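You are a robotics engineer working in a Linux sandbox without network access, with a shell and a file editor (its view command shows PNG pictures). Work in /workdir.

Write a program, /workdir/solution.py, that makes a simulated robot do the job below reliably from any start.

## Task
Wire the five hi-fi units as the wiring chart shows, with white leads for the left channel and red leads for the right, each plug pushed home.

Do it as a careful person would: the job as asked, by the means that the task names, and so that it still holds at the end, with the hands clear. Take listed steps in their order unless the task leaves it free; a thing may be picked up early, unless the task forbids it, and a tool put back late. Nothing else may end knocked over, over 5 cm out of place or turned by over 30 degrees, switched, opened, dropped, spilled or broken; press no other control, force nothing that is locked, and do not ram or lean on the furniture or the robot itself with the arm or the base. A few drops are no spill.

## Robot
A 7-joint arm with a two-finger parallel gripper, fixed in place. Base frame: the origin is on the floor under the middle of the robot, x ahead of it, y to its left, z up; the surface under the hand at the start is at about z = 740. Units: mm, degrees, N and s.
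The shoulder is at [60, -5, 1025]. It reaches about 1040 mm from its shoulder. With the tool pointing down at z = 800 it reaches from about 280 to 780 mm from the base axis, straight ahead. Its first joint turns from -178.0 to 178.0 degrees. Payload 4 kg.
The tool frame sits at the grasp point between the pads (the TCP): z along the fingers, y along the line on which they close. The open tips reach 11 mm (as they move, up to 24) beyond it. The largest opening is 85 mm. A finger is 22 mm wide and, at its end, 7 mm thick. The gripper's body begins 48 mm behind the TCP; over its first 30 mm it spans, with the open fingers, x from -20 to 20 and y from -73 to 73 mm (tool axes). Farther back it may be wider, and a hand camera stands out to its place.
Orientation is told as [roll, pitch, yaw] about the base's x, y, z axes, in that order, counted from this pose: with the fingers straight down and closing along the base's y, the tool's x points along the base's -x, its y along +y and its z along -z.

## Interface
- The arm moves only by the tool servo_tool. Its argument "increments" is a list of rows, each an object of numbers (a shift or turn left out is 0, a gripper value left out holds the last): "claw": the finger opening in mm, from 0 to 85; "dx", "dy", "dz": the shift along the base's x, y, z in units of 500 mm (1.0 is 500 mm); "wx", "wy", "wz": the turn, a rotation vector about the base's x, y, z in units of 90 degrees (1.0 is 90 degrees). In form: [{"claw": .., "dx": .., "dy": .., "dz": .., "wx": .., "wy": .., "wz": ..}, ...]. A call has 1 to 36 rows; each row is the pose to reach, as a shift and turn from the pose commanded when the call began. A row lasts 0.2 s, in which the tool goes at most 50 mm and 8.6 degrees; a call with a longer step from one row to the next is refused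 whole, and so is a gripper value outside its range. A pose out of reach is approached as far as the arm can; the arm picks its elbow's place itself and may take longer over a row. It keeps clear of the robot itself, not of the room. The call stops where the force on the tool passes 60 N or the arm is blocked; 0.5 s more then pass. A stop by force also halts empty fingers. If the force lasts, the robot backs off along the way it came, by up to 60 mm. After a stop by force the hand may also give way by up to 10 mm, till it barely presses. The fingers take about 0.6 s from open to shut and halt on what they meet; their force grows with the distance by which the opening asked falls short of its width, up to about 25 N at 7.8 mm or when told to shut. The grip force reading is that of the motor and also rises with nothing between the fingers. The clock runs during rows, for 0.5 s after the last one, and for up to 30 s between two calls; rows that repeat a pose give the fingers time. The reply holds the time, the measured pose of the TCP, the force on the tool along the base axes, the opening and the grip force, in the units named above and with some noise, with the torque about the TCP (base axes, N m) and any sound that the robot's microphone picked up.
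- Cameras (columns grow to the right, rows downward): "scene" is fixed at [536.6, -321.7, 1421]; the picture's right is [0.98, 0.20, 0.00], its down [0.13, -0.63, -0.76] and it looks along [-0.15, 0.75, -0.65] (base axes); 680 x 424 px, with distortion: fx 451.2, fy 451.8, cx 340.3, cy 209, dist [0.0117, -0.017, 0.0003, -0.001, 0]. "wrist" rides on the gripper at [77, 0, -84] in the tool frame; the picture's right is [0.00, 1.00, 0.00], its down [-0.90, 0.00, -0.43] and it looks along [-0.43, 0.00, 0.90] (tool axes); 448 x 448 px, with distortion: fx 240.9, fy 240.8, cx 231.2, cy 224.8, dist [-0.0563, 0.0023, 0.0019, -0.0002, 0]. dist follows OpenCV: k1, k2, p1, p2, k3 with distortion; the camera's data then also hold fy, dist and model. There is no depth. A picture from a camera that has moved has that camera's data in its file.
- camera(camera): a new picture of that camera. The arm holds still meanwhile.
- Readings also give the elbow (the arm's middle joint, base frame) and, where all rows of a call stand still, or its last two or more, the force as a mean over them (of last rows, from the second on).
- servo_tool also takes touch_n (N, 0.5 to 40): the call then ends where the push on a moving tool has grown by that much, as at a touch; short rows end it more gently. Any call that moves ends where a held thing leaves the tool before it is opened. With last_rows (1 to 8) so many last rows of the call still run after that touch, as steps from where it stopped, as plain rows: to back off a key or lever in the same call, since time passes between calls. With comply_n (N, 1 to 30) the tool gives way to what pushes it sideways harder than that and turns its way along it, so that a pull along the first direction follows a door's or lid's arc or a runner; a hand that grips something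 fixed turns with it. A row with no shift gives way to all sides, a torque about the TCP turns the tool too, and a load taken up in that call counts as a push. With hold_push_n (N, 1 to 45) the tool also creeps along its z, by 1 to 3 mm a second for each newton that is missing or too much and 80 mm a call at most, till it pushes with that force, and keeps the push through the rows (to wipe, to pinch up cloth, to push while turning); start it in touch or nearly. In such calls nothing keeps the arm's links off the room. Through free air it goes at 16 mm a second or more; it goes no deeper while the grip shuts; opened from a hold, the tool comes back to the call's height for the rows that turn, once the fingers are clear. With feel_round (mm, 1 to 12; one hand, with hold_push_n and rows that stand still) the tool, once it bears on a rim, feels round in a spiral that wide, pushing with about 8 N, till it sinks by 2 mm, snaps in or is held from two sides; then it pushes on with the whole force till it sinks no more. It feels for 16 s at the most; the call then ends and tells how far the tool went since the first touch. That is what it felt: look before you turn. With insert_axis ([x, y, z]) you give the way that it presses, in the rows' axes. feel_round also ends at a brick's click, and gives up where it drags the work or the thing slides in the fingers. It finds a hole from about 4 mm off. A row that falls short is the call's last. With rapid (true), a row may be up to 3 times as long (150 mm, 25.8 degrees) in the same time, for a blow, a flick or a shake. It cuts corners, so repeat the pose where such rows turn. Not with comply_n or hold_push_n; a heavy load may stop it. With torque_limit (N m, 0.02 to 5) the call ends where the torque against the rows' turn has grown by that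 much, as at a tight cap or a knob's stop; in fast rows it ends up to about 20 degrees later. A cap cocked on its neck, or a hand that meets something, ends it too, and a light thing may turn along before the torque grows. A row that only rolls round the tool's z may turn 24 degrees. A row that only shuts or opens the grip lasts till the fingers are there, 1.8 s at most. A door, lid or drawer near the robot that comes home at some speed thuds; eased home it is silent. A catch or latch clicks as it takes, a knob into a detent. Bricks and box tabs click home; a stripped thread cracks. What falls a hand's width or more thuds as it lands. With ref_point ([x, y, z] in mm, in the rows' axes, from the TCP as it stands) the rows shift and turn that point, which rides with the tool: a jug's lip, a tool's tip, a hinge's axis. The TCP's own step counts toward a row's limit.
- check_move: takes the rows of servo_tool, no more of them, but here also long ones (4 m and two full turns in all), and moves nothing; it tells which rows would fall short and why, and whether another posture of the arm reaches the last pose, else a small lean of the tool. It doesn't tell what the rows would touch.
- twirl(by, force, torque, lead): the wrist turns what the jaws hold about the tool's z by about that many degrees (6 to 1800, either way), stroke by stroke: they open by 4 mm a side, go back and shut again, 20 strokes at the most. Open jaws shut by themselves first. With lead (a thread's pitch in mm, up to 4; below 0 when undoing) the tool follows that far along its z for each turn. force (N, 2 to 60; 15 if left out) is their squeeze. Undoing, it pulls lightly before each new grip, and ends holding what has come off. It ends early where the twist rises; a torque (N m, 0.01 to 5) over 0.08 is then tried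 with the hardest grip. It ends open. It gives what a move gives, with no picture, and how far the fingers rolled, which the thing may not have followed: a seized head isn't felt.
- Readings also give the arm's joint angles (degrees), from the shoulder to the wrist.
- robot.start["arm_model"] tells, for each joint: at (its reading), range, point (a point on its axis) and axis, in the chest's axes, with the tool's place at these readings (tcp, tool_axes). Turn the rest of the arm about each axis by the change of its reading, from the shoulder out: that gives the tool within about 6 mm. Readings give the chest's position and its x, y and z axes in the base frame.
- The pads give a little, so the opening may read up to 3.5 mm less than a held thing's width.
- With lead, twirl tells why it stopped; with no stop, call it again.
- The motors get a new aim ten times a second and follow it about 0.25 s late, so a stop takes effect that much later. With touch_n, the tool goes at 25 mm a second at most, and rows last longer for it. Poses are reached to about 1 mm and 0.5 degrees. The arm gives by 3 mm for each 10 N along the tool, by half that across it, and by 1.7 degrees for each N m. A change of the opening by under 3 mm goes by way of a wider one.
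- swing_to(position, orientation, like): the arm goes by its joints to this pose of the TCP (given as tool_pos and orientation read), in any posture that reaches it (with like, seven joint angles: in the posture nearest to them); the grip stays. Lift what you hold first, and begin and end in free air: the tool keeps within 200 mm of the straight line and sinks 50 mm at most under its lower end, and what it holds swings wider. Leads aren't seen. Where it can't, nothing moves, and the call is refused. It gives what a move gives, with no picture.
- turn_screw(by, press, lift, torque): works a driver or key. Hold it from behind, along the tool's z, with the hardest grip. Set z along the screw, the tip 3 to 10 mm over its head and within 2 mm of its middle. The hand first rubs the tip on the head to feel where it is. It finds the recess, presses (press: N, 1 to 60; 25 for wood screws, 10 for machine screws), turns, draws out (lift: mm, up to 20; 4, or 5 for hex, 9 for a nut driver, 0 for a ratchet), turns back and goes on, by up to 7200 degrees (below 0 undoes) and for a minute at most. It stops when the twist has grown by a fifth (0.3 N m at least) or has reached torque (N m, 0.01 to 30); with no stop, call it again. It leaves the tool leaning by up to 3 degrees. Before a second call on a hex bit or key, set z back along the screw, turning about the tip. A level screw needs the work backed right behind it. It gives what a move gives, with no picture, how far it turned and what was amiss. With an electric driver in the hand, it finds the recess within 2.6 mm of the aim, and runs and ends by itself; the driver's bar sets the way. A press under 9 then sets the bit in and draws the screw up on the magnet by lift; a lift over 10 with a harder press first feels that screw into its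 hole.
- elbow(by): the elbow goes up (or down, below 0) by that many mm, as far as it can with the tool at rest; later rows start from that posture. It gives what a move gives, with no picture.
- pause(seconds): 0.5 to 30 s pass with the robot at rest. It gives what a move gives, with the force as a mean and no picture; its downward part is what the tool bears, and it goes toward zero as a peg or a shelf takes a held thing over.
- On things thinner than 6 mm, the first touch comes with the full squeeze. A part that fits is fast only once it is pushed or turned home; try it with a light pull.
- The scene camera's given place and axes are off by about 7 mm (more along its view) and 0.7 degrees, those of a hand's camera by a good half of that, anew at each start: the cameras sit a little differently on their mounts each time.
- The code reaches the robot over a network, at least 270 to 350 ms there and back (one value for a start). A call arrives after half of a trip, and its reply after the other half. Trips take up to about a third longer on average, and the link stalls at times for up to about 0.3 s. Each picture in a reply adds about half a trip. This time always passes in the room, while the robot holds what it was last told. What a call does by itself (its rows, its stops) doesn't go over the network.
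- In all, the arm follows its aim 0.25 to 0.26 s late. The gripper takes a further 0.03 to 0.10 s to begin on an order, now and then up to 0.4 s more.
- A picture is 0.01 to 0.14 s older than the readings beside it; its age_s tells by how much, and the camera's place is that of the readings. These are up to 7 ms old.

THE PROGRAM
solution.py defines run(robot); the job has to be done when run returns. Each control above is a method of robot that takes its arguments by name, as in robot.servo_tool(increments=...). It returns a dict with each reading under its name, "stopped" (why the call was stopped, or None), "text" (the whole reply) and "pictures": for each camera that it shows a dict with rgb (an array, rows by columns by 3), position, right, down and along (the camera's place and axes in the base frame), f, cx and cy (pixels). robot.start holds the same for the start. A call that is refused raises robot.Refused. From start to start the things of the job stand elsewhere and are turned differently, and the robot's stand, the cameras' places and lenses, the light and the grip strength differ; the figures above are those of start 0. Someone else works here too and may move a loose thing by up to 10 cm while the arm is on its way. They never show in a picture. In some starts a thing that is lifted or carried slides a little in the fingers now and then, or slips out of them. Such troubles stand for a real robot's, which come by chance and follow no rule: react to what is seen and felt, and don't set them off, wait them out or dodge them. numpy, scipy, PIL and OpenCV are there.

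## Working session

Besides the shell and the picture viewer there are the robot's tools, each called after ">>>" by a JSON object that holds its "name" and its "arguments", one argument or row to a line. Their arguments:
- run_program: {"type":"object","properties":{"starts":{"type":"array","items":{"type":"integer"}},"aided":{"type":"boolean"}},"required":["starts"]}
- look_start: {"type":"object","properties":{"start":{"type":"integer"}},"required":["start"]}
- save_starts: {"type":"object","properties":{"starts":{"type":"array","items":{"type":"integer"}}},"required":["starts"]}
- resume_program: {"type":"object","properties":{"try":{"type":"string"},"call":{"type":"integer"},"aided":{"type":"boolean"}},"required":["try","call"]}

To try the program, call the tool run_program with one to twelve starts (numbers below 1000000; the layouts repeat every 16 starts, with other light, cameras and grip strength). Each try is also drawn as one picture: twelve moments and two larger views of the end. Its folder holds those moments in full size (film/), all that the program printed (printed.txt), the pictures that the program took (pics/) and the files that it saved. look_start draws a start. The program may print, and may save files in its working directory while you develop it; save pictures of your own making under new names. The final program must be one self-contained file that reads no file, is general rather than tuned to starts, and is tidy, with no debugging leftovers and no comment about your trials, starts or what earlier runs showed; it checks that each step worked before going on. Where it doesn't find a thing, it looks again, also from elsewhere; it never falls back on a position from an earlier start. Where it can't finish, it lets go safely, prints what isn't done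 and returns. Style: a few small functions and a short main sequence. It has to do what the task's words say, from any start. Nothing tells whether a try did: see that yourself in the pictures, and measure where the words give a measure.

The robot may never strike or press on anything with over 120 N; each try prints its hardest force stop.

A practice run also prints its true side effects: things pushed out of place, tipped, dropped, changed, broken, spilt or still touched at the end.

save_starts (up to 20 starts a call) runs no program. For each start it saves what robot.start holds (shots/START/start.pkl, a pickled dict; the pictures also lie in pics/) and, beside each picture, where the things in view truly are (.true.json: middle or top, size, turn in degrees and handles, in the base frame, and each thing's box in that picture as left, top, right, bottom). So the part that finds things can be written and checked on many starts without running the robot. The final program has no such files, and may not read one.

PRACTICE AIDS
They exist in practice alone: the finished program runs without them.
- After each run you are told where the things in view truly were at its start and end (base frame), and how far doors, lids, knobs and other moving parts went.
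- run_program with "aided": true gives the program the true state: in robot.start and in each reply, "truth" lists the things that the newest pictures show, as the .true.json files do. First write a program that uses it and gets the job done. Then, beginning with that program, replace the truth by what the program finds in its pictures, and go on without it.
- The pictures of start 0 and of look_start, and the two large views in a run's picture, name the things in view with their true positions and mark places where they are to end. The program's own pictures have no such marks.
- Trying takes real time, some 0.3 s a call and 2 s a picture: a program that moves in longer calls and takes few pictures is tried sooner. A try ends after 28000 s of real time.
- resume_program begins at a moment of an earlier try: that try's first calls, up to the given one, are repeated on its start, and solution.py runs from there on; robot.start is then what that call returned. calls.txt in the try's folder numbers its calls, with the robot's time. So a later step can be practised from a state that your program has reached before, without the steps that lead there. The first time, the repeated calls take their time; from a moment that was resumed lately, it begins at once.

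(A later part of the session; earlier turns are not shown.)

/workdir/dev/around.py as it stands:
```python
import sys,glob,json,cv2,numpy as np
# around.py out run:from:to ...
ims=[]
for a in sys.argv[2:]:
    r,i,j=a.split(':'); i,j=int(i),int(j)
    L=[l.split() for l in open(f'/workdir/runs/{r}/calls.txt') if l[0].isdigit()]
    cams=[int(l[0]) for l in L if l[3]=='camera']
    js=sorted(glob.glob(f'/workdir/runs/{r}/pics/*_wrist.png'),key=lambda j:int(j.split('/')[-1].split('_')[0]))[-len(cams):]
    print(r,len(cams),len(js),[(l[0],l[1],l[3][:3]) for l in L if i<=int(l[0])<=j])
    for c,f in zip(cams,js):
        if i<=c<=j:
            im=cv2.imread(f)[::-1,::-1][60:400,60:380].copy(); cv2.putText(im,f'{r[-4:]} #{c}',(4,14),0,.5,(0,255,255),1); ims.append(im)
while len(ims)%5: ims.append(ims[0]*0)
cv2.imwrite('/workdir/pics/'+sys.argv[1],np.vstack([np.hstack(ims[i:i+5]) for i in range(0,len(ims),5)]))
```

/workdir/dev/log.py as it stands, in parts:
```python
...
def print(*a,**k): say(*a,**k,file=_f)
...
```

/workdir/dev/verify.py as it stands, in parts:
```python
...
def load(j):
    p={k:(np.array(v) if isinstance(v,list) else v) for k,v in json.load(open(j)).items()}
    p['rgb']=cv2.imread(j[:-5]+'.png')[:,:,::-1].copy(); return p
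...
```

>>> {"name": "run_program", "arguments": {
  "starts": [3212,3213,3214,3215,3201,3203,3204,3206,3207,3208,3209,3211]
}}

```text
start 3212: the program ran to its end; ended at 905 s after 493 calls; force stops 0; side effects: none; picture: runs/024_start3212/film.png
truly, at the start (base frame, mm): white jack lead middle [376.0, -92.0, 743.0]; white jack plug middle [497.0, -63.0, 747.0], turned 94.0 degrees; white jack plug middle [500.0, -103.0, 747.0], turned 94.0 degrees; red jack lead middle [369.0, -154.0, 743.0]; red jack plug middle [493.0, -139.0, 747.0], turned 87.0 degrees; red jack plug middle [491.0, -179.0, 747.0], turned 88.0 degrees; white jack lead middle [380.0, 65.0, 743.0]; white jack plug middle [488.0, 125.0, 747.0], turned 110.0 degrees; white jack plug middle [502.0, 88.0, 747.0], turned 110.0 degrees; red jack lead middle [328.0, 36.0, 744.0]; red jack plug middle [452.0, 38.0, 747.0], turned 85.0 degrees; red jack plug middle [448.0, -2.0, 747.0], turned 82.0 degrees; white jack lead middle [386.0, -225.0, 744.0]; white jack plug middle [510.0, -214.0, 747.0], turned 86.0 degrees; white jack plug middle [507.0, -253.0, 747.0], turned 82.0 degrees; red jack lead middle [424.0, -270.0, 743.0]
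truly, at the end (base frame, mm): white jack lead middle [481.0, -24.0, 767.0]; white jack plug middle [585.0, -3.0, 774.0], turned 90.0 degrees; white jack plug middle [585.0, -95.0, 774.0], turned 90.0 degrees; red jack lead middle [464.0, -79.0, 759.0]; red jack plug middle [585.0, -33.0, 774.0], turned 90.0 degrees; red jack plug middle [585.0, -125.0, 774.0], turned 90.0 degrees; white jack lead middle [483.0, -29.0, 783.0]; white jack plug middle [585.0, 88.0, 774.0], turned 90.0 degrees; white jack plug middle [585.0, -155.0, 774.0], turned 90.0 degrees; red jack lead middle [482.0, -63.0, 766.0]; red jack plug middle [585.0, 58.0, 774.0], turned 91.0 degrees; red jack plug middle [585.0, -184.0, 774.0], turned 89.0 degrees; white jack lead middle [474.0, -307.0, 759.0]; white jack plug middle [585.0, -215.0, 774.0], turned 90.0 degrees; white jack plug middle [585.0, -398.0, 774.0], turned 90.0 degrees; red jack lead middle [472.0, -336.0, 757.0]
All sixteen plugs are home.

start 3213: the program ran to its end; ended at 882 s after 454 calls; force stops 0; side effects: none; picture: runs/024_start3213/film.png
truly, at the start (base frame, mm): white jack lead middle [385.0, 25.0, 743.0]; white jack plug middle [509.0, 36.0, 747.0], turned 86.0 degrees; white jack plug middle [506.0, -4.0, 747.0], turned 86.0 degrees; red jack lead middle [395.0, -44.0, 743.0]; red jack plug middle [519.0, -41.0, 747.0], turned 82.0 degrees; red jack plug middle [513.0, -81.0, 747.0], turned 82.0 degrees; white jack lead middle [429.0, 160.0, 743.0]; white jack plug middle [527.0, 238.0, 747.0], turned 119.0 degrees; white jack plug middle [545.0, 202.0, 747.0], turned 119.0 degrees; red jack lead middle [352.0, 159.0, 745.0]; red jack plug middle [473.0, 127.0, 747.0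], turned 65.0 degrees; red jack plug middle [456.0, 91.0, 747.0], turned 66.0 degrees; white jack lead middle [389.0, -142.0, 743.0]; white jack plug middle [512.0, -122.0, 747.0], turned 90.0 degrees; white jack plug middle [512.0, -163.0, 747.0], turned 90.0 degrees; red jack lead middle [366.0, -225.0, 745.0]
truly, at the end (base frame, mm): white jack lead middle [481.0, 75.0, 766.0]; white jack plug middle [585.0, 97.0, 774.0], turned 90.0 degrees; white jack plug middle [585.0, 5.0, 774.0], turned 90.0 degrees; red jack lead middle [464.0, 20.0, 758.0]; red jack plug middle [585.0, 66.0, 774.0], turned 90.0 degrees; red jack plug middle [585.0, -25.0, 774.0], turned 90.0 degrees; white jack lead middle [483.0, 71.0, 783.0]; white jack plug middle [585.0, 188.0, 774.0], turned 90.0 degrees; white jack plug middle [585.0, -55.0, 774.0], turned 90.0 degrees; red jack lead middle [482.0, 37.0, 765.0]; red jack plug middle [585.0, 158.0, 774.0], turned 91.0 degrees; red jack plug middle [585.0, -85.0, 774.0], turned 89.0 degrees; white jack lead middle [473.0, -205.0, 757.0]; white jack plug middle [585.0, -115.0, 774.0], turned 89.0 degrees; white jack plug middle [585.0, -298.0, 774.0], turned 89.0 degrees; red jack lead middle [473.0, -238.0, 758.0]
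All sixteen plugs are home.

start 3214: the program ran to its end; ended at 1202 s after 672 calls; force stops 0; side effects: none; picture: runs/024_start3214/film.png
truly, at the start (base frame, mm): white jack lead middle [345.0, -70.0, 743.0]; white jack plug middle [469.0, -58.0, 747.0], turned 87.0 degrees; white jack plug middle [466.0, -98.0, 747.0], turned 87.0 degrees; red jack lead middle [405.0, -149.0, 743.0]; red jack plug middle [530.0, -144.0, 747.0], turned 83.0 degrees; red jack plug middle [525.0, -184.0, 747.0], turned 83.0 degrees; white jack lead middle [426.0, 133.0, 743.0]; white jack plug middle [548.0, 159.0, 747.0], turned 93.0 degrees; white jack plug middle [550.0, 119.0, 747.0], turned 93.0 degrees; red jack lead middle [393.0, -8.0, 743.0]; red jack plug middle [514.0, 20.0, 747.0], turned 94.0 degrees; red jack plug middle [517.0, -20.0, 747.0], turned 94.0 degrees; white jack lead middle [350.0, -224.0, 743.0]; white jack plug middle [474.0, -223.0, 747.0], turned 81.0 degrees; white jack plug middle [468.0, -263.0, 747.0], turned 81.0 degrees; red jack lead middle [411.0, -322.0, 743.0]
truly, at the end (base frame, mm): white jack lead middle [482.0, -23.0, 767.0]; white jack plug middle [585.0, -3.0, 774.0], turned 90.0 degrees; white jack plug middle [585.0, -95.0, 774.0], turned 90.0 degrees; red jack lead middle [464.0, -79.0, 758.0]; red jack plug middle [585.0, -34.0, 774.0], turned 90.0 degrees; red jack plug middle [585.0, -125.0, 774.0], turned 89.0 degrees; white jack lead middle [483.0, -29.0, 782.0]; white jack plug middle [585.0, 88.0, 774.0], turned 90.0 degrees; white jack plug middle [585.0, -155.0, 774.0], turned 90.0 degrees; red jack lead middle [482.0, -64.0, 766.0]; red jack plug middle [585.0, 58.0, 774.0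], turned 90.0 degrees; red jack plug middle [585.0, -185.0, 774.0], turned 90.0 degrees; white jack lead middle [472.0, -307.0, 757.0]; white jack plug middle [585.0, -215.0, 774.0], turned 91.0 degrees; white jack plug middle [585.0, -398.0, 774.0], turned 90.0 degrees; red jack lead middle [472.0, -336.0, 762.0]
All sixteen plugs are home.

start 3215: the program ran to its end; ended at 1495 s after 843 calls; force stops 3, the hardest at 64 N; side effects: none; picture: runs/024_start3215/film.png
truly, at the start (base frame, mm): white jack lead middle [275.0, -5.0, 743.0]; white jack plug middle [403.0, -6.0, 747.0], turned 87.0 degrees; white jack plug middle [389.0, -41.0, 747.0], turned 81.0 degrees; red jack lead middle [337.0, -94.0, 743.0]; red jack plug middle [460.0, -91.0, 747.0], turned 84.0 degrees; red jack plug middle [457.0, -132.0, 747.0], turned 79.0 degrees; white jack lead middle [375.0, 120.0, 743.0]; white jack plug middle [494.0, 158.0, 747.0], turned 98.0 degrees; white jack plug middle [499.0, 118.0, 747.0], turned 98.0 degrees; red jack lead middle [383.0, 28.0, 743.0]; red jack plug middle [504.0, 39.0, 747.0], turned 91.0 degrees; red jack plug middle [505.0, -1.0, 747.0], turned 91.0 degrees; white jack lead middle [330.0, -205.0, 743.0]; white jack plug middle [451.0, -174.0, 747.0], turned 95.0 degrees; white jack plug middle [454.0, -214.0, 747.0], turned 95.0 degrees; red jack lead middle [337.0, -283.0, 743.0]
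truly, at the end (base frame, mm): white jack lead middle [419.0, 15.0, 765.0]; white jack plug middle [535.0, 47.0, 774.0], turned 89.0 degrees; white jack plug middle [534.0, -45.0, 774.0], turned 89.0 degrees; red jack lead middle [414.0, -29.0, 760.0]; red jack plug middle [535.0, 17.0, 774.0], turned 90.0 degrees; red jack plug middle [535.0, -75.0, 774.0], turned 90.0 degrees; white jack lead middle [434.0, 16.0, 757.0]; white jack plug middle [535.0, 138.0, 774.0], turned 90.0 degrees; white jack plug middle [535.0, -105.0, 774.0], turned 91.0 degrees; red jack lead middle [433.0, -10.0, 758.0]; red jack plug middle [535.0, 108.0, 774.0], turned 90.0 degrees; red jack plug middle [535.0, -134.0, 774.0], turned 89.0 degrees; white jack lead middle [423.0, -256.0, 758.0]; white jack plug middle [535.0, -165.0, 774.0], turned 89.0 degrees; white jack plug middle [535.0, -348.0, 774.0], turned 89.0 degrees; red jack lead middle [422.0, -286.0, 760.0]
Trying again: the arm was stopped on its way.
Trying again: the arm was stopped on its way.
Trying again: the arm was stopped on its way.
Trying again: the plug sits badly in the fingers.
Trying again: the plug sits badly in the fingers.
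Trying again: the plug sits badly in the fingers.
All sixteen plugs are home.

start 3201: the program ran to its end; ended at 4423 s after 2379 calls; force stops 1, the hardest at 156 N; side effects: none; picture: runs/024_start3201/film.png
truly, at the start (base frame, mm): white jack lead middle [340.0, 245.0, 743.0]; white jack plug middle [424.0, 337.0, 747.0], turned 128.0 degrees; white jack plug middle [449.0, 306.0, 747.0], turned 128.0 degrees; red jack lead middle [430.0, 208.0, 743.0]; red jack plug middle [504.0, 308.0, 747.0], turned 134.0 degrees; red jack plug middle [532.0, 279.0, 747.0], turned 134.0 degrees; white jack lead middle [186.0, 297.0, 743.0]; white jack plug middle [265.0, 394.0, 747.0], turned 131.0 degrees; white jack plug middle [292.0, 364.0, 747.0], turned 131.0 degrees; red jack lead middle [307.0, 349.0, 743.0]; red jack plug middle [373.0, 457.0, 747.0], turned 124.0 degrees; red jack plug middle [395.0, 423.0, 747.0], turned 124.0 degrees; white jack lead middle [514.0, 149.0, 744.0]; white jack plug middle [578.0, 263.0, 747.0], turned 143.0 degrees; white jack plug middle [602.0, 227.0, 747.0], turned 144.0 degrees; red jack lead middle [540.0, 102.0, 744.0]
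truly, at the end (base frame, mm): white jack lead middle [398.0, 330.0, 757.0]; white jack plug middle [451.0, 447.0, 774.0], turned 134.0 degrees; white jack plug middle [516.0, 382.0, 774.0], turned 134.0 degrees; red jack lead middle [419.0, 309.0, 759.0]; red jack plug middle [473.0, 425.0, 774.0], turned 135.0 degrees; red jack plug middle [537.0, 361.0, 774.0], turned 135.0 degrees; white jack lead middle [103.0, 365.0, 743.0]; white jack plug middle [221.0, 402.0, 747.0], turned 107.0 degrees; red jack lead middle [255.0, 303.0, 743.0]; red jack plug middle [355.0, 417.0, 747.0], turned 125.0 degrees; red jack plug middle [266.0, 372.0, 747.0], turned 167.0 degrees; white jack lead middle [514.0, 149.0, 744.0]; white jack plug middle [578.0, 263.0, 747.0], turned 143.0 degrees; white jack plug middle [602.0, 227.0, 747.0], turned 144.0 degrees; red jack lead middle [540.0, 102.0, 744.0]; red jack plug middle [621.0, 187.0, 747.0], turned 124.0 degrees
 right thing.
Trying again: the fingers do not hold the right thing.
Trying again: the fingers do not hold the right thing.
Trying again: the fingers do not hold the right thing.
Trying again: the fingers do not hold the right thing.
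Trying again: the fingers do not hold the right thing.
Trying again: the fingers do not hold the right thing.
Trying again: the fingers do not hold the right thing.
Trying again: the fingers do not hold the right thing.
Trying again: the fingers do not hold the right thing.
Trying again: the fingers do not hold the right thing.
Trying again: the fingers do not hold the right thing.
Trying again: the fingers do not hold the right thing.
Trying again: the fingers do not hold the right thing.
Trying again: the fingers do not hold the right thing.
Trying again: the fingers do not hold the right thing.
Trying again: the fingers do not hold the right thing.
Trying again: the fingers do not hold the right thing.
Trying again: the fingers do not hold the right thing.
Trying again: the fingers do not hold the right thing.
Trying again: the fingers do not hold the right thing.
Trying again: the fingers do not hold the right thing.
Trying again: the fingers do not hold the right thing.
Trying again: the fingers do not hold the right thing.
Trying again: the fingers do not hold the right thing.
Trying again: the fingers do not hold the right thing.
Trying again: the fingers do not hold the right thing.
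Trying again: the fingers do not hold the right thing.
Trying again: the fingers do not hold the right thing.
Trying again: the fingers do not hold the right thing.
Trying again: the fingers do not hold the right thing.
Trying again: the fingers do not hold the right thing.
Trying again: the fingers do not hold the right thing.
Trying again: the fingers do not hold the right thing.
Trying again: the fingers do not hold the right thing.
Trying again: the fingers do not hold the right thing.
Trying again: the fingers do not hold the right thing.
Trying again: the fingers do not hold the right thing.
Trying again: the fingers do not hold the right thing.
Trying again: the fingers do not hold the right thing.
Trying again: the fingers do not hold the right thing.
Trying again: the fingers do not hold the right thing.
Not done: equaliser OUT white, booster IN white, selector OUT white, equaliser IN white, tuner OUT white, selector IN 2 white, equaliser OUT red, booster IN red, selector OUT red, equaliser IN red, tuner OUT red, selector IN 2 red

start 3203: the program ran to its end; ended at 1167 s after 633 calls; force stops 0; side effects: none; picture: runs/024_start3203/film.png
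truly, at the start (base frame, mm): white jack lead middle [304.0, 32.0, 743.0]; white jack plug middle [427.0, 48.0, 747.0], turned 89.0 degrees; white jack plug middle [426.0, 8.0, 747.0], turned 88.0 degrees; red jack lead middle [285.0, -55.0, 743.0]; red jack plug middle [407.0, -32.0, 747.0], turned 91.0 degrees; red jack plug middle [408.0, -73.0, 747.0], turned 91.0 degrees; white jack lead middle [338.0, 169.0, 743.0]; white jack plug middle [443.0, 236.0, 747.0], turned 114.0 degrees; white jack plug middle [459.0, 199.0, 747.0], turned 111.0 degrees; red jack lead middle [301.0, 51.0, 748.0]; red jack plug middle [409.0, 108.0, 747.0], turned -61.0 degrees; red jack plug middle [420.0, 63.0, 747.0], turned -88.0 degrees; white jack lead middle [330.0, -138.0, 743.0]; white jack plug middle [451.0, -108.0, 747.0], turned 95.0 degrees; white jack plug middle [454.0, -148.0, 747.0], turned 95.0 degrees; red jack lead middle [296.0, -238.0, 743.0]
truly, at the end (base frame, mm): white jack lead middle [415.0, 53.0, 758.0]; red jack lead middle [414.0, 20.0, 760.0]; white jack lead middle [434.0, 67.0, 757.0]; white jack plug middle [535.0, -55.0, 774.0], turned 90.0 degrees; red jack lead middle [459.0, 35.0, 764.0]; red jack plug middle [535.0, -84.0, 774.0], turned -91.0 degrees; white jack lead middle [422.0, -206.0, 759.0]; white jack plug middle [535.0, -115.0, 774.0], turned 90.0 degrees; white jack plug middle [535.0, -298.0, 774.0], turned 90.0 degrees; red jack lead middle [423.0, -234.0, 758.0]; red jack plug middle [535.0, -145.0, 774.0], turned 91.0 degrees; red jack plug middle [535.0, -328.0, 774.0], turned 91.0 degrees; white jack lead middle [419.0, -284.0, 757.0]; white jack plug middle [535.0, -206.0, 774.0], turned 90.0 degrees; white jack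 plug middle [535.0, -358.0, 774.0], turned 91.0 degrees; red jack lead middle [419.0, -312.0, 759.0]
All sixteen plugs are home.

start 3204: the program ran to its end; ended at 3131 s after 2063 calls; force stops 0; side effects: hf left lead3 a on the floor; hf left lead3 b on the floor; picture: runs/024_start3204/film.png
truly, at the start (base frame, mm): white jack lead middle [281.0, 297.0, 743.0]; white jack plug middle [347.0, 403.0, 747.0], turned 139.0 degrees; white jack plug middle [377.0, 377.0, 747.0], turned 139.0 degrees; red jack lead middle [367.0, 271.0, 743.0]; red jack plug middle [436.0, 374.0, 747.0], turned 137.0 degrees; red jack plug middle [466.0, 346.0, 747.0], turned 137.0 degrees; white jack lead middle [96.0, 425.0, 743.0]; white jack plug middle [208.0, 478.0, 747.0], turned 106.0 degrees; white jack plug middle [219.0, 439.0, 747.0], turned 106.0 degrees; red jack lead middle [233.0, 413.0, 743.0]; red jack plug middle [293.0, 524.0, 747.0], turned 133.0 degrees; red jack plug middle [321.0, 495.0, 747.0], turned 133.0 degrees; white jack lead middle [402.0, 205.0, 743.0]; white jack plug middle [475.0, 306.0, 747.0], turned 135.0 degrees; white jack plug middle [503.0, 277.0, 747.0], turned 135.0 degrees; red jack lead middle [473.0, 195.0, 743.0]
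truly, at the end (base frame, mm): white jack lead middle [327.0, 401.0, 757.0]; white jack plug middle [381.0, 517.0, 774.0], turned 135.0 degrees; white jack plug middle [445.0, 453.0, 774.0], turned 135.0 degrees; red jack lead middle [349.0, 379.0, 756.0]; red jack plug middle [402.0, 496.0, 774.0], turned 135.0 degrees; red jack plug middle [467.0, 431.0, 774.0], turned 135.0 degrees; white jack lead middle [329.0, 424.0, 764.0]; white jack plug middle [316.0, 582.0, 774.0], turned 135.0 degrees; white jack plug middle [488.0, 410.0, 774.0], turned 135.0 degrees; red jack lead middle [357.0, 398.0, 762.0]; red jack plug middle [337.0, 560.0, 774.0], turned 136.0 degrees; red jack plug middle [509.0, 389.0, 774.0], turned 135.0 degrees; white jack lead middle [515.0, 224.0, 758.0]; white jack plug middle [530.0, 368.0, 774.0], turned 135.0 degrees; white jack plug middle [660.0, 238.0, 774.0], turned 135.0 degrees; red jack lead middle [536.0, 202.0, 760.0]
is not where it was.
Trying again: the plug is not where it was.
Trying again: the fingers do not hold the right thing.
Trying again: the plug is not where it was.
Trying again: the plug is not where it was.
Trying again: the fingers do not hold the right thing.
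Trying again: the plug is not where it was.
Trying again: the plug is not where it was.
Trying again: the fingers do not hold the right thing.
Trying again: the plug is not where it was.
Trying again: the plug is not where it was.
Trying again: the fingers do not hold the right thing.
Trying again: the plug is not where it was.
Trying again: the plug is not where it was.
Trying again: the fingers do not hold the right thing.
Trying again: the plug is not where it was.
Trying again: the plug is not where it was.
Trying again: the fingers do not hold the right thing.
Trying again: the plug is not where it was.
Trying again: the plug is not where it was.
Trying again: the fingers do not hold the right thing.
Trying again: the plug is not where it was.
Trying again: the plug is not where it was.
Trying again: the fingers do not hold the right thing.
Trying again: the plug is not where it was.
Trying again: the plug is not where it was.
Trying again: the fingers do not hold the right thing.
Trying again: the plug is not where it was.
Trying again: the plug is not where it was.
Trying again: the fingers do not hold the right thing.
Trying again: the plug is not where it was.
Trying again: the plug is not where it was.
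Trying again: the fingers do not hold the right thing.
Trying again: the plug is not where it was.
Trying again: the plug is not where it was.
Trying again: the fingers do not hold the right thing.
Trying again: the plug is not where it was.
Trying again: the plug is not where it was.
Trying again: the fingers do not hold the right thing.
Trying again: the plug is not where it was.
Trying again: the plug is not where it was.
Trying again: the fingers do not hold the right thing.
Trying again: the plug is not where it was.
Trying again: the plug is not where it was.
Trying again: the fingers do not hold the right thing.
Trying again: the plug is not where it was.
Trying again: the plug is not where it was.
Trying again: the fingers do not hold the right thing.
Trying again: the plug is not where it was.
Trying again: the plug is not where it was.
Trying again: the fingers do not hold the right thing.
Trying again: the plug is not where it was.
Not done: equaliser OUT white, booster IN white

start 3206: the program ran to its end; ended at 994 s after 519 calls; force stops 0; side effects: none; picture: runs/024_start3206/film.png
truly, at the start (base frame, mm): white jack lead middle [392.0, -130.0, 743.0]; white jack plug middle [515.0, -117.0, 747.0], turned 87.0 degrees; white jack plug middle [513.0, -158.0, 747.0], turned 87.0 degrees; red jack lead middle [382.0, -210.0, 743.0]; red jack plug middle [505.0, -190.0, 747.0], turned 90.0 degrees; red jack plug middle [505.0, -230.0, 747.0], turned 90.0 degrees; white jack lead middle [332.0, -23.0, 745.0]; white jack plug middle [429.0, 61.0, 747.0], turned 127.0 degrees; white jack plug middle [444.0, 18.0, 747.0], turned 123.0 degrees; red jack lead middle [415.0, 11.0, 743.0]; red jack plug middle [539.0, 15.0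, 747.0], turned 82.0 degrees; red jack plug middle [534.0, -25.0, 747.0], turned 83.0 degrees; white jack lead middle [342.0, -289.0, 743.0]; white jack plug middle [465.0, -277.0, 747.0], turned 86.0 degrees; white jack plug middle [463.0, -317.0, 747.0], turned 86.0 degrees; red jack lead middle [393.0, -372.0, 743.0]
truly, at the end (base frame, mm): white jack lead middle [465.0, -102.0, 757.0]; white jack plug middle [585.0, -53.0, 774.0], turned 90.0 degrees; white jack plug middle [585.0, -145.0, 774.0], turned 90.0 degrees; red jack lead middle [465.0, -129.0, 757.0]; red jack plug middle [585.0, -84.0, 774.0], turned 90.0 degrees; red jack plug middle [585.0, -175.0, 774.0], turned 90.0 degrees; white jack lead middle [502.0, -84.0, 770.0]; white jack plug middle [585.0, 38.0, 774.0], turned -90.0 degrees; white jack plug middle [585.0, -205.0, 774.0], turned -90.0 degrees; red jack lead middle [482.0, -113.0, 763.0]; red jack plug middle [585.0, 8.0, 774.0], turned 91.0 degrees; red jack plug middle [585.0, -235.0, 774.0], turned 89.0 degrees; white jack lead middle [472.0, -357.0, 758.0]; white jack plug middle [585.0, -265.0, 774.0], turned 90.0 degrees; white jack plug middle [585.0, -448.0, 774.0], turned 90.0 degrees; red jack lead middle [472.0, -385.0, 759.0]
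All sixteen plugs are home.

start 3207: the program ran to its end; ended at 1051 s after 559 calls; force stops 0; side effects: none; picture: runs/024_start3207/film.png
truly, at the start (base frame, mm): white jack lead middle [309.0, -76.0, 743.0]; white jack plug middle [433.0, -64.0, 747.0], turned 87.0 degrees; white jack plug middle [430.0, -104.0, 747.0], turned 87.0 degrees; red jack lead middle [303.0, -144.0, 743.0]; red jack plug middle [427.0, -140.0, 747.0], turned 83.0 degrees; red jack plug middle [422.0, -180.0, 747.0], turned 83.0 degrees; white jack lead middle [347.0, 135.0, 743.0]; white jack plug middle [469.0, 110.0, 747.0], turned 69.0 degrees; white jack plug middle [455.0, 72.0, 747.0], turned 69.0 degrees; red jack lead middle [353.0, -3.0, 743.0]; red jack plug middle [474.0, 25.0, 747.0], turned 94.0 degrees; red jack plug middle [477.0, -15.0, 747.0], turned 94.0 degrees; white jack lead middle [345.0, -254.0, 743.0]; white jack plug middle [466.0, -222.0, 747.0], turned 95.0 degrees; white jack plug middle [470.0, -262.0, 747.0], turned 95.0 degrees; red jack lead middle [361.0, -330.0, 743.0]
truly, at the end (base frame, mm): white jack lead middle [415.0, -51.0, 757.0]; white jack plug middle [535.0, -3.0, 774.0], turned 90.0 degrees; white jack plug middle [535.0, -95.0, 774.0], turned 90.0 degrees; red jack lead middle [415.0, -78.0, 757.0]; red jack plug middle [535.0, -33.0, 774.0], turned 90.0 degrees; red jack plug middle [535.0, -125.0, 774.0], turned 90.0 degrees; white jack lead middle [433.0, -34.0, 763.0]; white jack plug middle [535.0, 88.0, 774.0], turned 90.0 degrees; white jack plug middle [535.0, -155.0, 774.0], turned 89.0 degrees; red jack lead middle [433.0, -58.0, 764.0]; red jack plug middle [535.0, 58.0, 774.0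], turned 90.0 degrees; red jack plug middle [535.0, -185.0, 774.0], turned 90.0 degrees; white jack lead middle [423.0, -306.0, 757.0]; white jack plug middle [535.0, -215.0, 774.0], turned 90.0 degrees; white jack plug middle [535.0, -398.0, 774.0], turned 89.0 degrees; red jack lead middle [423.0, -334.0, 761.0]
Trying again: the fingers came down on something.
All sixteen plugs are home.

start 3208: the program ran to its end; ended at 1023 s after 649 calls; force stops 0; side effects: none; picture: runs/024_start3208/film.png
truly, at the start (base frame, mm): white jack lead middle [409.0, -112.0, 743.0]; white jack plug middle [534.0, -109.0, 747.0], turned 82.0 degrees; white jack plug middle [528.0, -148.0, 747.0], turned 82.0 degrees; red jack lead middle [352.0, -226.0, 743.0]; red jack plug middle [473.0, -197.0, 747.0], turned 94.0 degrees; red jack plug middle [476.0, -237.0, 747.0], turned 94.0 degrees; white jack lead middle [314.0, 25.0, 743.0]; white jack plug middle [437.0, 44.0, 747.0], turned 89.0 degrees; white jack plug middle [437.0, 4.0, 747.0], turned 89.0 degrees; red jack lead middle [434.0, -17.0, 743.0]; red jack plug middle [550.0, 33.0, 747.0], turned 88.0 degrees; red jack plug middle [549.0, -7.0, 747.0], turned 88.0 degrees; white jack lead middle [380.0, -296.0, 743.0]; white jack plug middle [502.0, -271.0, 747.0], turned 92.0 degrees; white jack plug middle [504.0, -311.0, 747.0], turned 92.0 degrees; red jack lead middle [362.0, -372.0, 743.0]
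truly, at the end (base frame, mm): white jack lead middle [465.0, -102.0, 757.0]; red jack lead middle [465.0, -126.0, 757.0]; white jack plug middle [585.0, 38.0, 774.0], turned 90.0 degrees; white jack plug middle [585.0, -205.0, 774.0], turned 90.0 degrees; red jack lead middle [485.0, -118.0, 763.0]; red jack plug middle [585.0, 8.0, 774.0], turned 90.0 degrees; red jack plug middle [585.0, -234.0, 774.0], turned 89.0 degrees; white jack lead middle [473.0, -356.0, 757.0]; white jack plug middle [585.0, -265.0, 774.0], turned 90.0 degrees; white jack plug middle [585.0, -447.0, 774.0], turned 89.0 degrees; red jack lead middle [472.0, -386.0, 761.0]; red jack plug middle [585.0, -295.0, 774.0], turned 90.0 degrees; red jack plug middle [585.0, -478.0, 774.0], turned 90.0 degrees; white jack lead middle [469.0, -431.0, 756.0]; white jack plug middle [585.0, -356.0, 774.0], turned 89.0 degrees; white jack plug middle [585.0, -507.0, 774.0], turned 89.0 degrees
All sixteen plugs are home.

start 3209: the program ran to its end; ended at 1033 s after 540 calls; force stops 0; side effects: none; picture: runs/024_start3209/film.png
truly, at the start (base frame, mm): white jack lead middle [284.0, -322.0, 743.0]; white jack plug middle [384.0, -395.0, 747.0], turned 44.0 degrees; white jack plug middle [355.0, -423.0, 747.0], turned 44.0 degrees; red jack lead middle [263.0, -404.0, 743.0]; red jack plug middle [354.0, -489.0, 747.0], turned 37.0 degrees; red jack plug middle [322.0, -514.0, 747.0], turned 37.0 degrees; white jack lead middle [550.0, -234.0, 743.0]; white jack plug middle [645.0, -318.0, 747.0], turned 30.0 degrees; white jack plug middle [610.0, -338.0, 747.0], turned 30.0 degrees; red jack lead middle [439.0, -264.0, 743.0]; red jack plug middle [499.0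, -373.0, 747.0], turned 19.0 degrees; red jack plug middle [461.0, -386.0, 747.0], turned 19.0 degrees; white jack lead middle [170.0, -449.0, 743.0]; white jack plug middle [272.0, -520.0, 747.0], turned 46.0 degrees; white jack plug middle [244.0, -549.0, 747.0], turned 46.0 degrees; red jack lead middle [114.0, -497.0, 743.0]
truly, at the end (base frame, mm): white jack lead middle [365.0, -380.0, 768.0]; white jack plug middle [482.0, -416.0, 774.0], turned 45.0 degrees; white jack plug middle [375.0, -523.0, 774.0], turned 44.0 degrees; red jack lead middle [332.0, -428.0, 757.0]; red jack plug middle [461.0, -437.0, 774.0], turned 45.0 degrees; red jack plug middle [396.0, -502.0, 774.0], turned 44.0 degrees; white jack lead middle [396.0, -387.0, 763.0]; white jack plug middle [417.0, -481.0, 774.0], turned 45.0 degrees; white jack plug middle [546.0, -352.0, 774.0], turned -134.0 degrees; red jack lead middle [370.0, -407.0, 762.0]; red jack plug middle [525.0, -373.0, 774.0], turned 45.0 degrees; red jack plug middle [353.0, -544.0, 774.0], turned 45.0 degrees; white jack lead middle [188.0, -551.0, 757.0]; white jack plug middle [332.0, -565.0, 774.0], turned 44.0 degrees; white jack plug middle [203.0, -695.0, 774.0], turned 44.0 degrees; red jack lead middle [167.0, -571.0, 763.0]
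Trying again: the plug is not where it was.
All sixteen plugs are home.

start 3211: the program ran to its end; ended at 1338 s after 790 calls; force stops 0; side effects: none; picture: runs/024_start3211/film.png
truly, at the start (base frame, mm): white jack lead middle [267.0, 361.0, 744.0]; white jack plug middle [344.0, 458.0, 747.0], turned 137.0 degrees; white jack plug middle [368.0, 431.0, 747.0], turned 133.0 degrees; red jack lead middle [365.0, 346.0, 743.0]; red jack plug middle [441.0, 445.0, 747.0], turned 133.0 degrees; red jack plug middle [468.0, 415.0, 747.0], turned 133.0 degrees; white jack lead middle [121.0, 542.0, 743.0]; white jack plug middle [220.0, 618.0, 747.0], turned 118.0 degrees; white jack plug middle [239.0, 582.0, 747.0], turned 118.0 degrees; red jack lead middle [249.0, 409.0, 744.0]; red jack plug middle [285.0, 527.0, 747.0], turned 153.0 degrees; red jack plug middle [322.0, 510.0, 747.0], turned 152.0 degrees; white jack lead middle [408.0, 257.0, 743.0]; white jack plug middle [469.0, 365.0, 747.0], turned 141.0 degrees; white jack plug middle [500.0, 340.0, 747.0], turned 141.0 degrees; red jack lead middle [463.0, 230.0, 743.0]
truly, at the end (base frame, mm): white jack plug middle [445.0, 523.0, 774.0], turned 135.0 degrees; red jack plug middle [466.0, 502.0, 774.0], turned 134.0 degrees; white jack lead middle [329.0, 495.0, 763.0]; white jack plug middle [488.0, 481.0, 774.0], turned 134.0 degrees; red jack lead middle [350.0, 473.0, 764.0]; red jack plug middle [509.0, 460.0, 774.0], turned 134.0 degrees; white jack lead middle [515.0, 294.0, 758.0]; white jack plug middle [530.0, 438.0, 774.0], turned 134.0 degrees; white jack plug middle [659.0, 309.0, 774.0], turned 134.0 degrees; red jack lead middle [536.0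, 273.0, 760.0]; red jack plug middle [552.0, 417.0, 774.0], turned 135.0 degrees; red jack plug middle [681.0, 288.0, 774.0], turned 135.0 degrees; white jack lead middle [567.0, 237.0, 756.0]; white jack plug middle [595.0, 374.0, 774.0], turned 135.0 degrees; white jack plug middle [702.0, 267.0, 774.0], turned 135.0 degrees; red jack lead middle [587.0, 217.0, 759.0]
All sixteen plugs are home.
```

```bash
cd /workdir; head -20 runs/024_start3201/printed.txt; echo; head -12 runs/024_start3204/printed.txt; cat > dev/seq.py <<'EOF'
import sys,re
for r in sys.argv[1:]:
    L=[l.split() for l in open(f'/workdir/runs/{r}/calls.txt') if l[0].isdigit()]
    t=''.join({'servo_tool':'s','camera':'C','check_move':'k','swing_to':'W'}.get(l[3],'?') for l in L)
    print(r); 
    for i in range(0,min(len(t),900),100): print(i+1,t[i:i+100])
EOF
python3 dev/seq.py 024_start3201 024_start3215; grep -v "servo_tool$\|camera$\|check_move$" runs/024_start3201/calls.txt | head -20;  grep -v "servo_tool$\|camera$\|check_move$" runs/024_start3215/calls.txt | head
```

```text
Trying again: the fingers came down on something.
Trying again: the fingers do not hold the right thing.
Trying again: the fingers do not hold the right thing.
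Trying again: the fingers do not hold the right thing.
Trying again: the fingers do not hold the right thing.
Trying again: the fingers do not hold the right thing.
Trying again: the fingers do not hold the right thing.
Trying again: the fingers do not hold the right thing.
Trying again: the fingers do not hold the right thing.
Trying again: the fingers do not hold the right thing.
Trying again: the fingers do not hold the right thing.
Trying again: the fingers do not hold the right thing.
Trying again: the fingers do not hold the right thing.
Trying again: the fingers do not hold the right thing.
Trying again: the fingers do not hold the right thing.
Trying again: the fingers do not hold the right thing.
Trying again: the fingers do not hold the right thing.
Trying again: the fingers do not hold the right thing.
Trying again: the fingers do not hold the right thing.
Trying again: the fingers do not hold the right thing.

Trying again: the plug is not where it was.
Trying again: the plug is not where it was.
Trying again: the fingers do not hold the right thing.
Trying again: the plug is not where it was.
Trying again: the plug is not where it was.
Trying again: the fingers do not hold the right thing.
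Trying again: the plug is not where it was.
Trying again: the plug is not where it was.
Trying again: the fingers do not hold the right thing.
Trying again: the plug is not where it was.
Trying again: the plug is not where it was.
Trying again: the fingers do not hold the right thing.
024_start3201
1 sWksCksCksCksCksCksCksCksCksCksCksCksCksCksCksCksCkssssCsssksCksCksCksCkssssssssksCksCksCksCksssssCs
101 ssksCksCksCksCkssssCsssksCksCksCksCkssssCsssksCksCksCksCkssssksCksCksCksCksCksCksCksCksssssksCksCksC
201 ksCksCksCksCkssssssksCksCksCksCksCksCksCksCksssssksCksCksCksCksCksCksCksCkssssssksCksCksCksCksCksCks
301 CkssssssksCksCksCksCksCksCksCksCksssssksCksCksCksCksCksCksCksCkssssssksCksCksCksCksCksCksCkssssssksC
401 ksCksCksCksCksCksCksCksssssksCksCksCksCksCksCksCksCkssssssksCksCksCksCksCksCksCkssssssksCksCksCksCks
501 CksCksCksCksssssksCksCksCksCksCksCksCksCkssssssksCksCksCksCksCksCksCkssssssksCksCksCksCksCksCksCksCk
601 sssssksCksCksCksCksCksCksCksCkssssssksCksCksCksCksCksCksCksCksssssksCksCksCksCksCksCksCksCkssssssksC
701 ksCksCksCksCksCksCkssssssksCksCksCksCksCksCksCksCksssssksCksCksCksCksCksCksCksCkssssssksCksCksCksCks
801 CksCksCkssssssksCksCksCksCksCksCksCksCksssssksCksCksCksCksCksCksCksCkssssssksCksCksCksCksCksCksCksss
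024_start3215
1 sWksCksCksCksCksCksCksCksCksCksCksCksCksCksCksCkksCkssssssssksCksCksCkksCksssssssksCksCksCkksCksssss
101 ssksCksCksCksCkssssCsssksCksCksCksCkssssssCsssksCksCksCkksCkkssssssssksCksCksCkksCkssssssssssssssssk
201 sssksssksCksCksCksCksCksCksCkksCkssssssssssssssssksssksCksCksCksCksCksCksCkksCksssssssssksCksCksCkss
301 sCssCssCssCssssksCksCksCksCksCksCksCksssCssCssCssCssssksCksCksCksCksCksCksCksssCssCssCssCssCsssssksC
401 ksCksCksCksCksCksCksCkssssCsssksCksCksCkksCksssssssksCksCksCksCkssssCsssksCksCksCksCkssssCsssksCksCk
501 sCkksCksssssCsssksCksCksCksCksssssCsssksCksCksCksCkssssCsssksCksCksCksCkssssCsssksCksCksCksCksssssss
601 ksCksCksCksCkssssssssksCksCksCksCkssssCsssksCksCksCksCkssssCsssksCksCksCksCkssssCsssksCksCksCksCksss
701 ssCsssksCksCksCksCksssssssksCksCksCksCkssssCsssksCksCksCksCksssssCsssksCksCksCksCkkssssssssksCksCksC
801 ksCksssssCsssksCksCksCksCkssssCsssksCksCksC
2 20.2 s swing_to
2 19.8 s swing_to
```

View /workdir/runs/024_start3201/film.png

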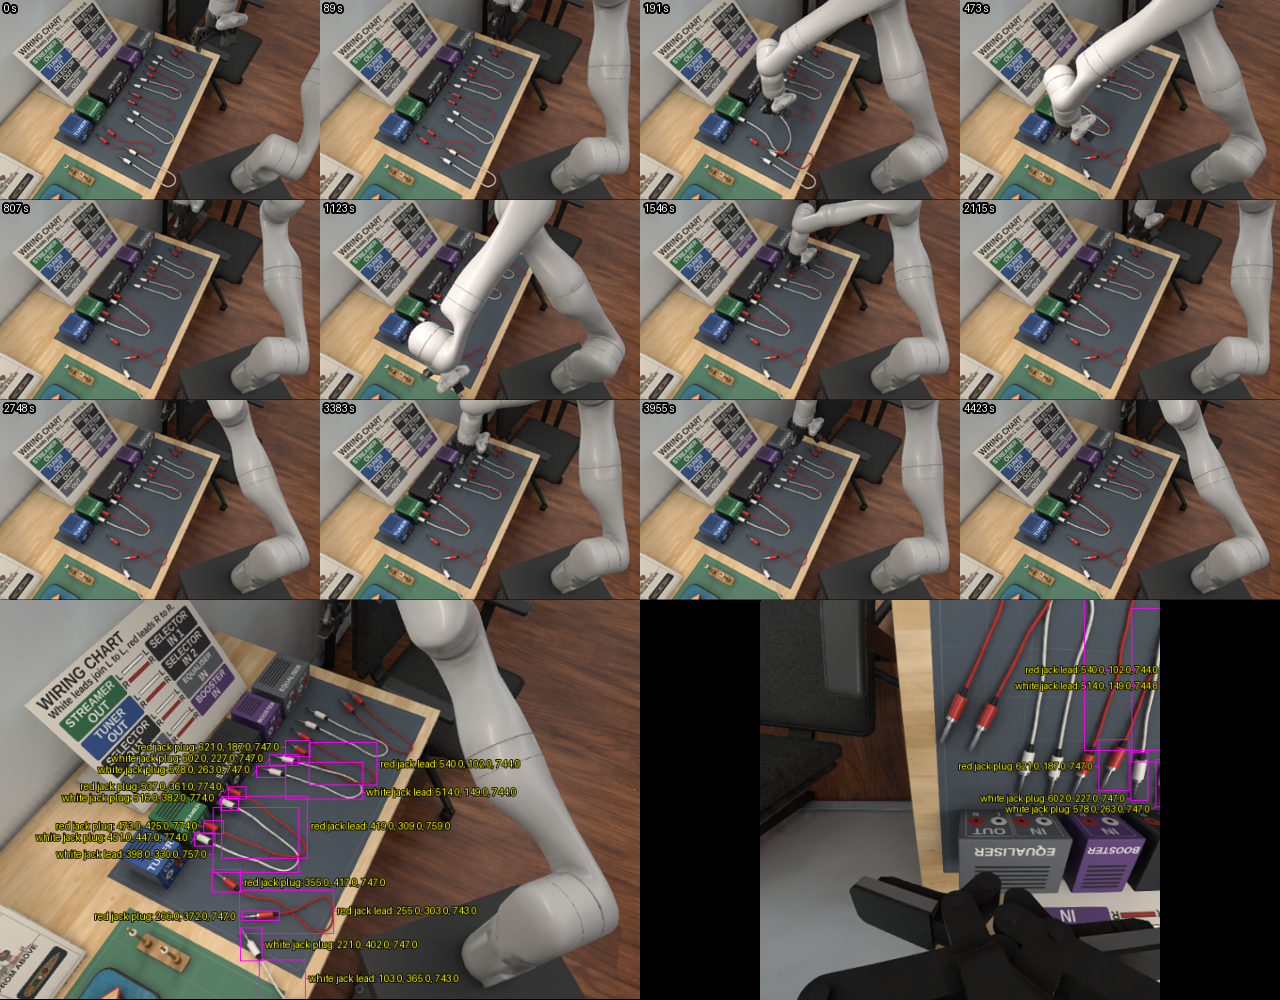

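```bash
cd /workdir && python3 dev/around.py ar3.png 024_start3201:136:190 | cut -c1-1500; python3 - <<'EOF'
import json,glob
L=[l.split() for l in open('/workdir/runs/024_start3201/calls.txt') if l[0].isdigit()]
cams=[int(l[0]) for l in L if l[3]=='camera']
js=sorted(glob.glob('/workdir/runs/024_start3201/pics/*_wrist.json'),key=lambda j:int(j.split('/')[-1].split('_')[0]))
print(len(cams),len(js))
for c,j in zip(cams,js[-len(cams):]):
    if 136<c<180: d=json.load(open(j)); print(c,j[-15:],d['position'],d['along'])
EOF
```

```text
024_start3201 616 616 [('136', '258.8', 'che'), ('137', '261.6', 'ser'), ('138', '265.6', 'ser'), ('139', '267.1', 'ser'), ('140', '269.7', 'ser'), ('141', '270.1', 'cam'), ('142', '274.8', 'ser'), ('143', '278.1', 'ser'), ('144', '280.6', 'ser'), ('145', '280.9', 'che'), ('146', '283.1', 'ser'), ('147', '283.4', 'cam'), ('148', '284.1', 'che'), ('149', '286.3', 'ser'), ('150', '286.7', 'cam'), ('151', '287.3', 'che'), ('152', '289.6', 'ser'), ('153', '289.9', 'cam'), ('154', '292.4', 'che'), ('155', '295.7', 'ser'), ('156', '296.0', 'cam'), ('157', '297.2', 'che'), ('158', '299.3', 'ser'), ('159', '302.7', 'ser'), ('160', '308.7', 'ser'), ('161', '312.8', 'ser'), ('162', '313.1', 'che'), ('163', '314.6', 'ser'), ('164', '315.0', 'cam'), ('165', '315.7', 'che'), ('166', '318.0', 'ser'), ('167', '318.4', 'cam'), ('168', '318.9', 'che'), ('169', '321.2', 'ser'), ('170', '321.6', 'cam'), ('171', '322.2', 'che'), ('172', '324.2', 'ser'), ('173', '324.6', 'cam'), ('174', '325.2', 'che'), ('175', '327.4', 'ser'), ('176', '327.7', 'cam'), ('177', '328.3', 'che'), ('178', '330.5', 'ser'), ('179', '330.9', 'cam'), ('180', '331.5', 'che'), ('181', '333.5', 'ser'), ('182', '333.9', 'cam'), ('183', '339.9', 'che'), ('184', '341.3', 'ser'), ('185', '341.7',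 'cam'), ('186', '342.9', 'che'), ('187', '345.0', 'ser'), ('188', '348.8', 'ser'), ('189', '355.0', 'ser'), ('190', '361.1', 'ser')]
616 617
141 /171_wrist.json [424.4, 248.1, 890.7] [0.4086, 0.4138, -0.8136]
147 /178_wrist.json [260.3, 321.0, 1023.4] [0.3101, 0.3104, -0.8986]
150 /181_wrist.json [429.2, 154.0, 1029.3] [0.3069, 0.3052, -0.9015]
153 /184_wrist.json [599.1, -16.4, 1026.3] [0.3072, 0.3054, -0.9013]
156 /187_wrist.json [266.6, 301.2, 960.1] [0.2704, 0.3343, -0.9029]
164 /196_wrist.json [258.2, 323.8, 1027.3] [0.3101, 0.3141, -0.8973]
167 /200_wrist.json [432.5, 154.3, 1028.8] [0.3109, 0.3103, -0.8984]
170 /203_wrist.json [597.6, -13.6, 1024.9] [0.3044, 0.3077, -0.9014]
173 /206_wrist.json [694.8, -3.3, 1028.2] [0.3089, 0.3072, -0.9001]
176 /209_wrist.json [565.1, 130.8, 1022.5] [0.3061, 0.3055, -0.9016]
179 /212_wrist.json [407.0, 286.3, 1023.3] [0.3057, 0.3073, -0.9012]
```

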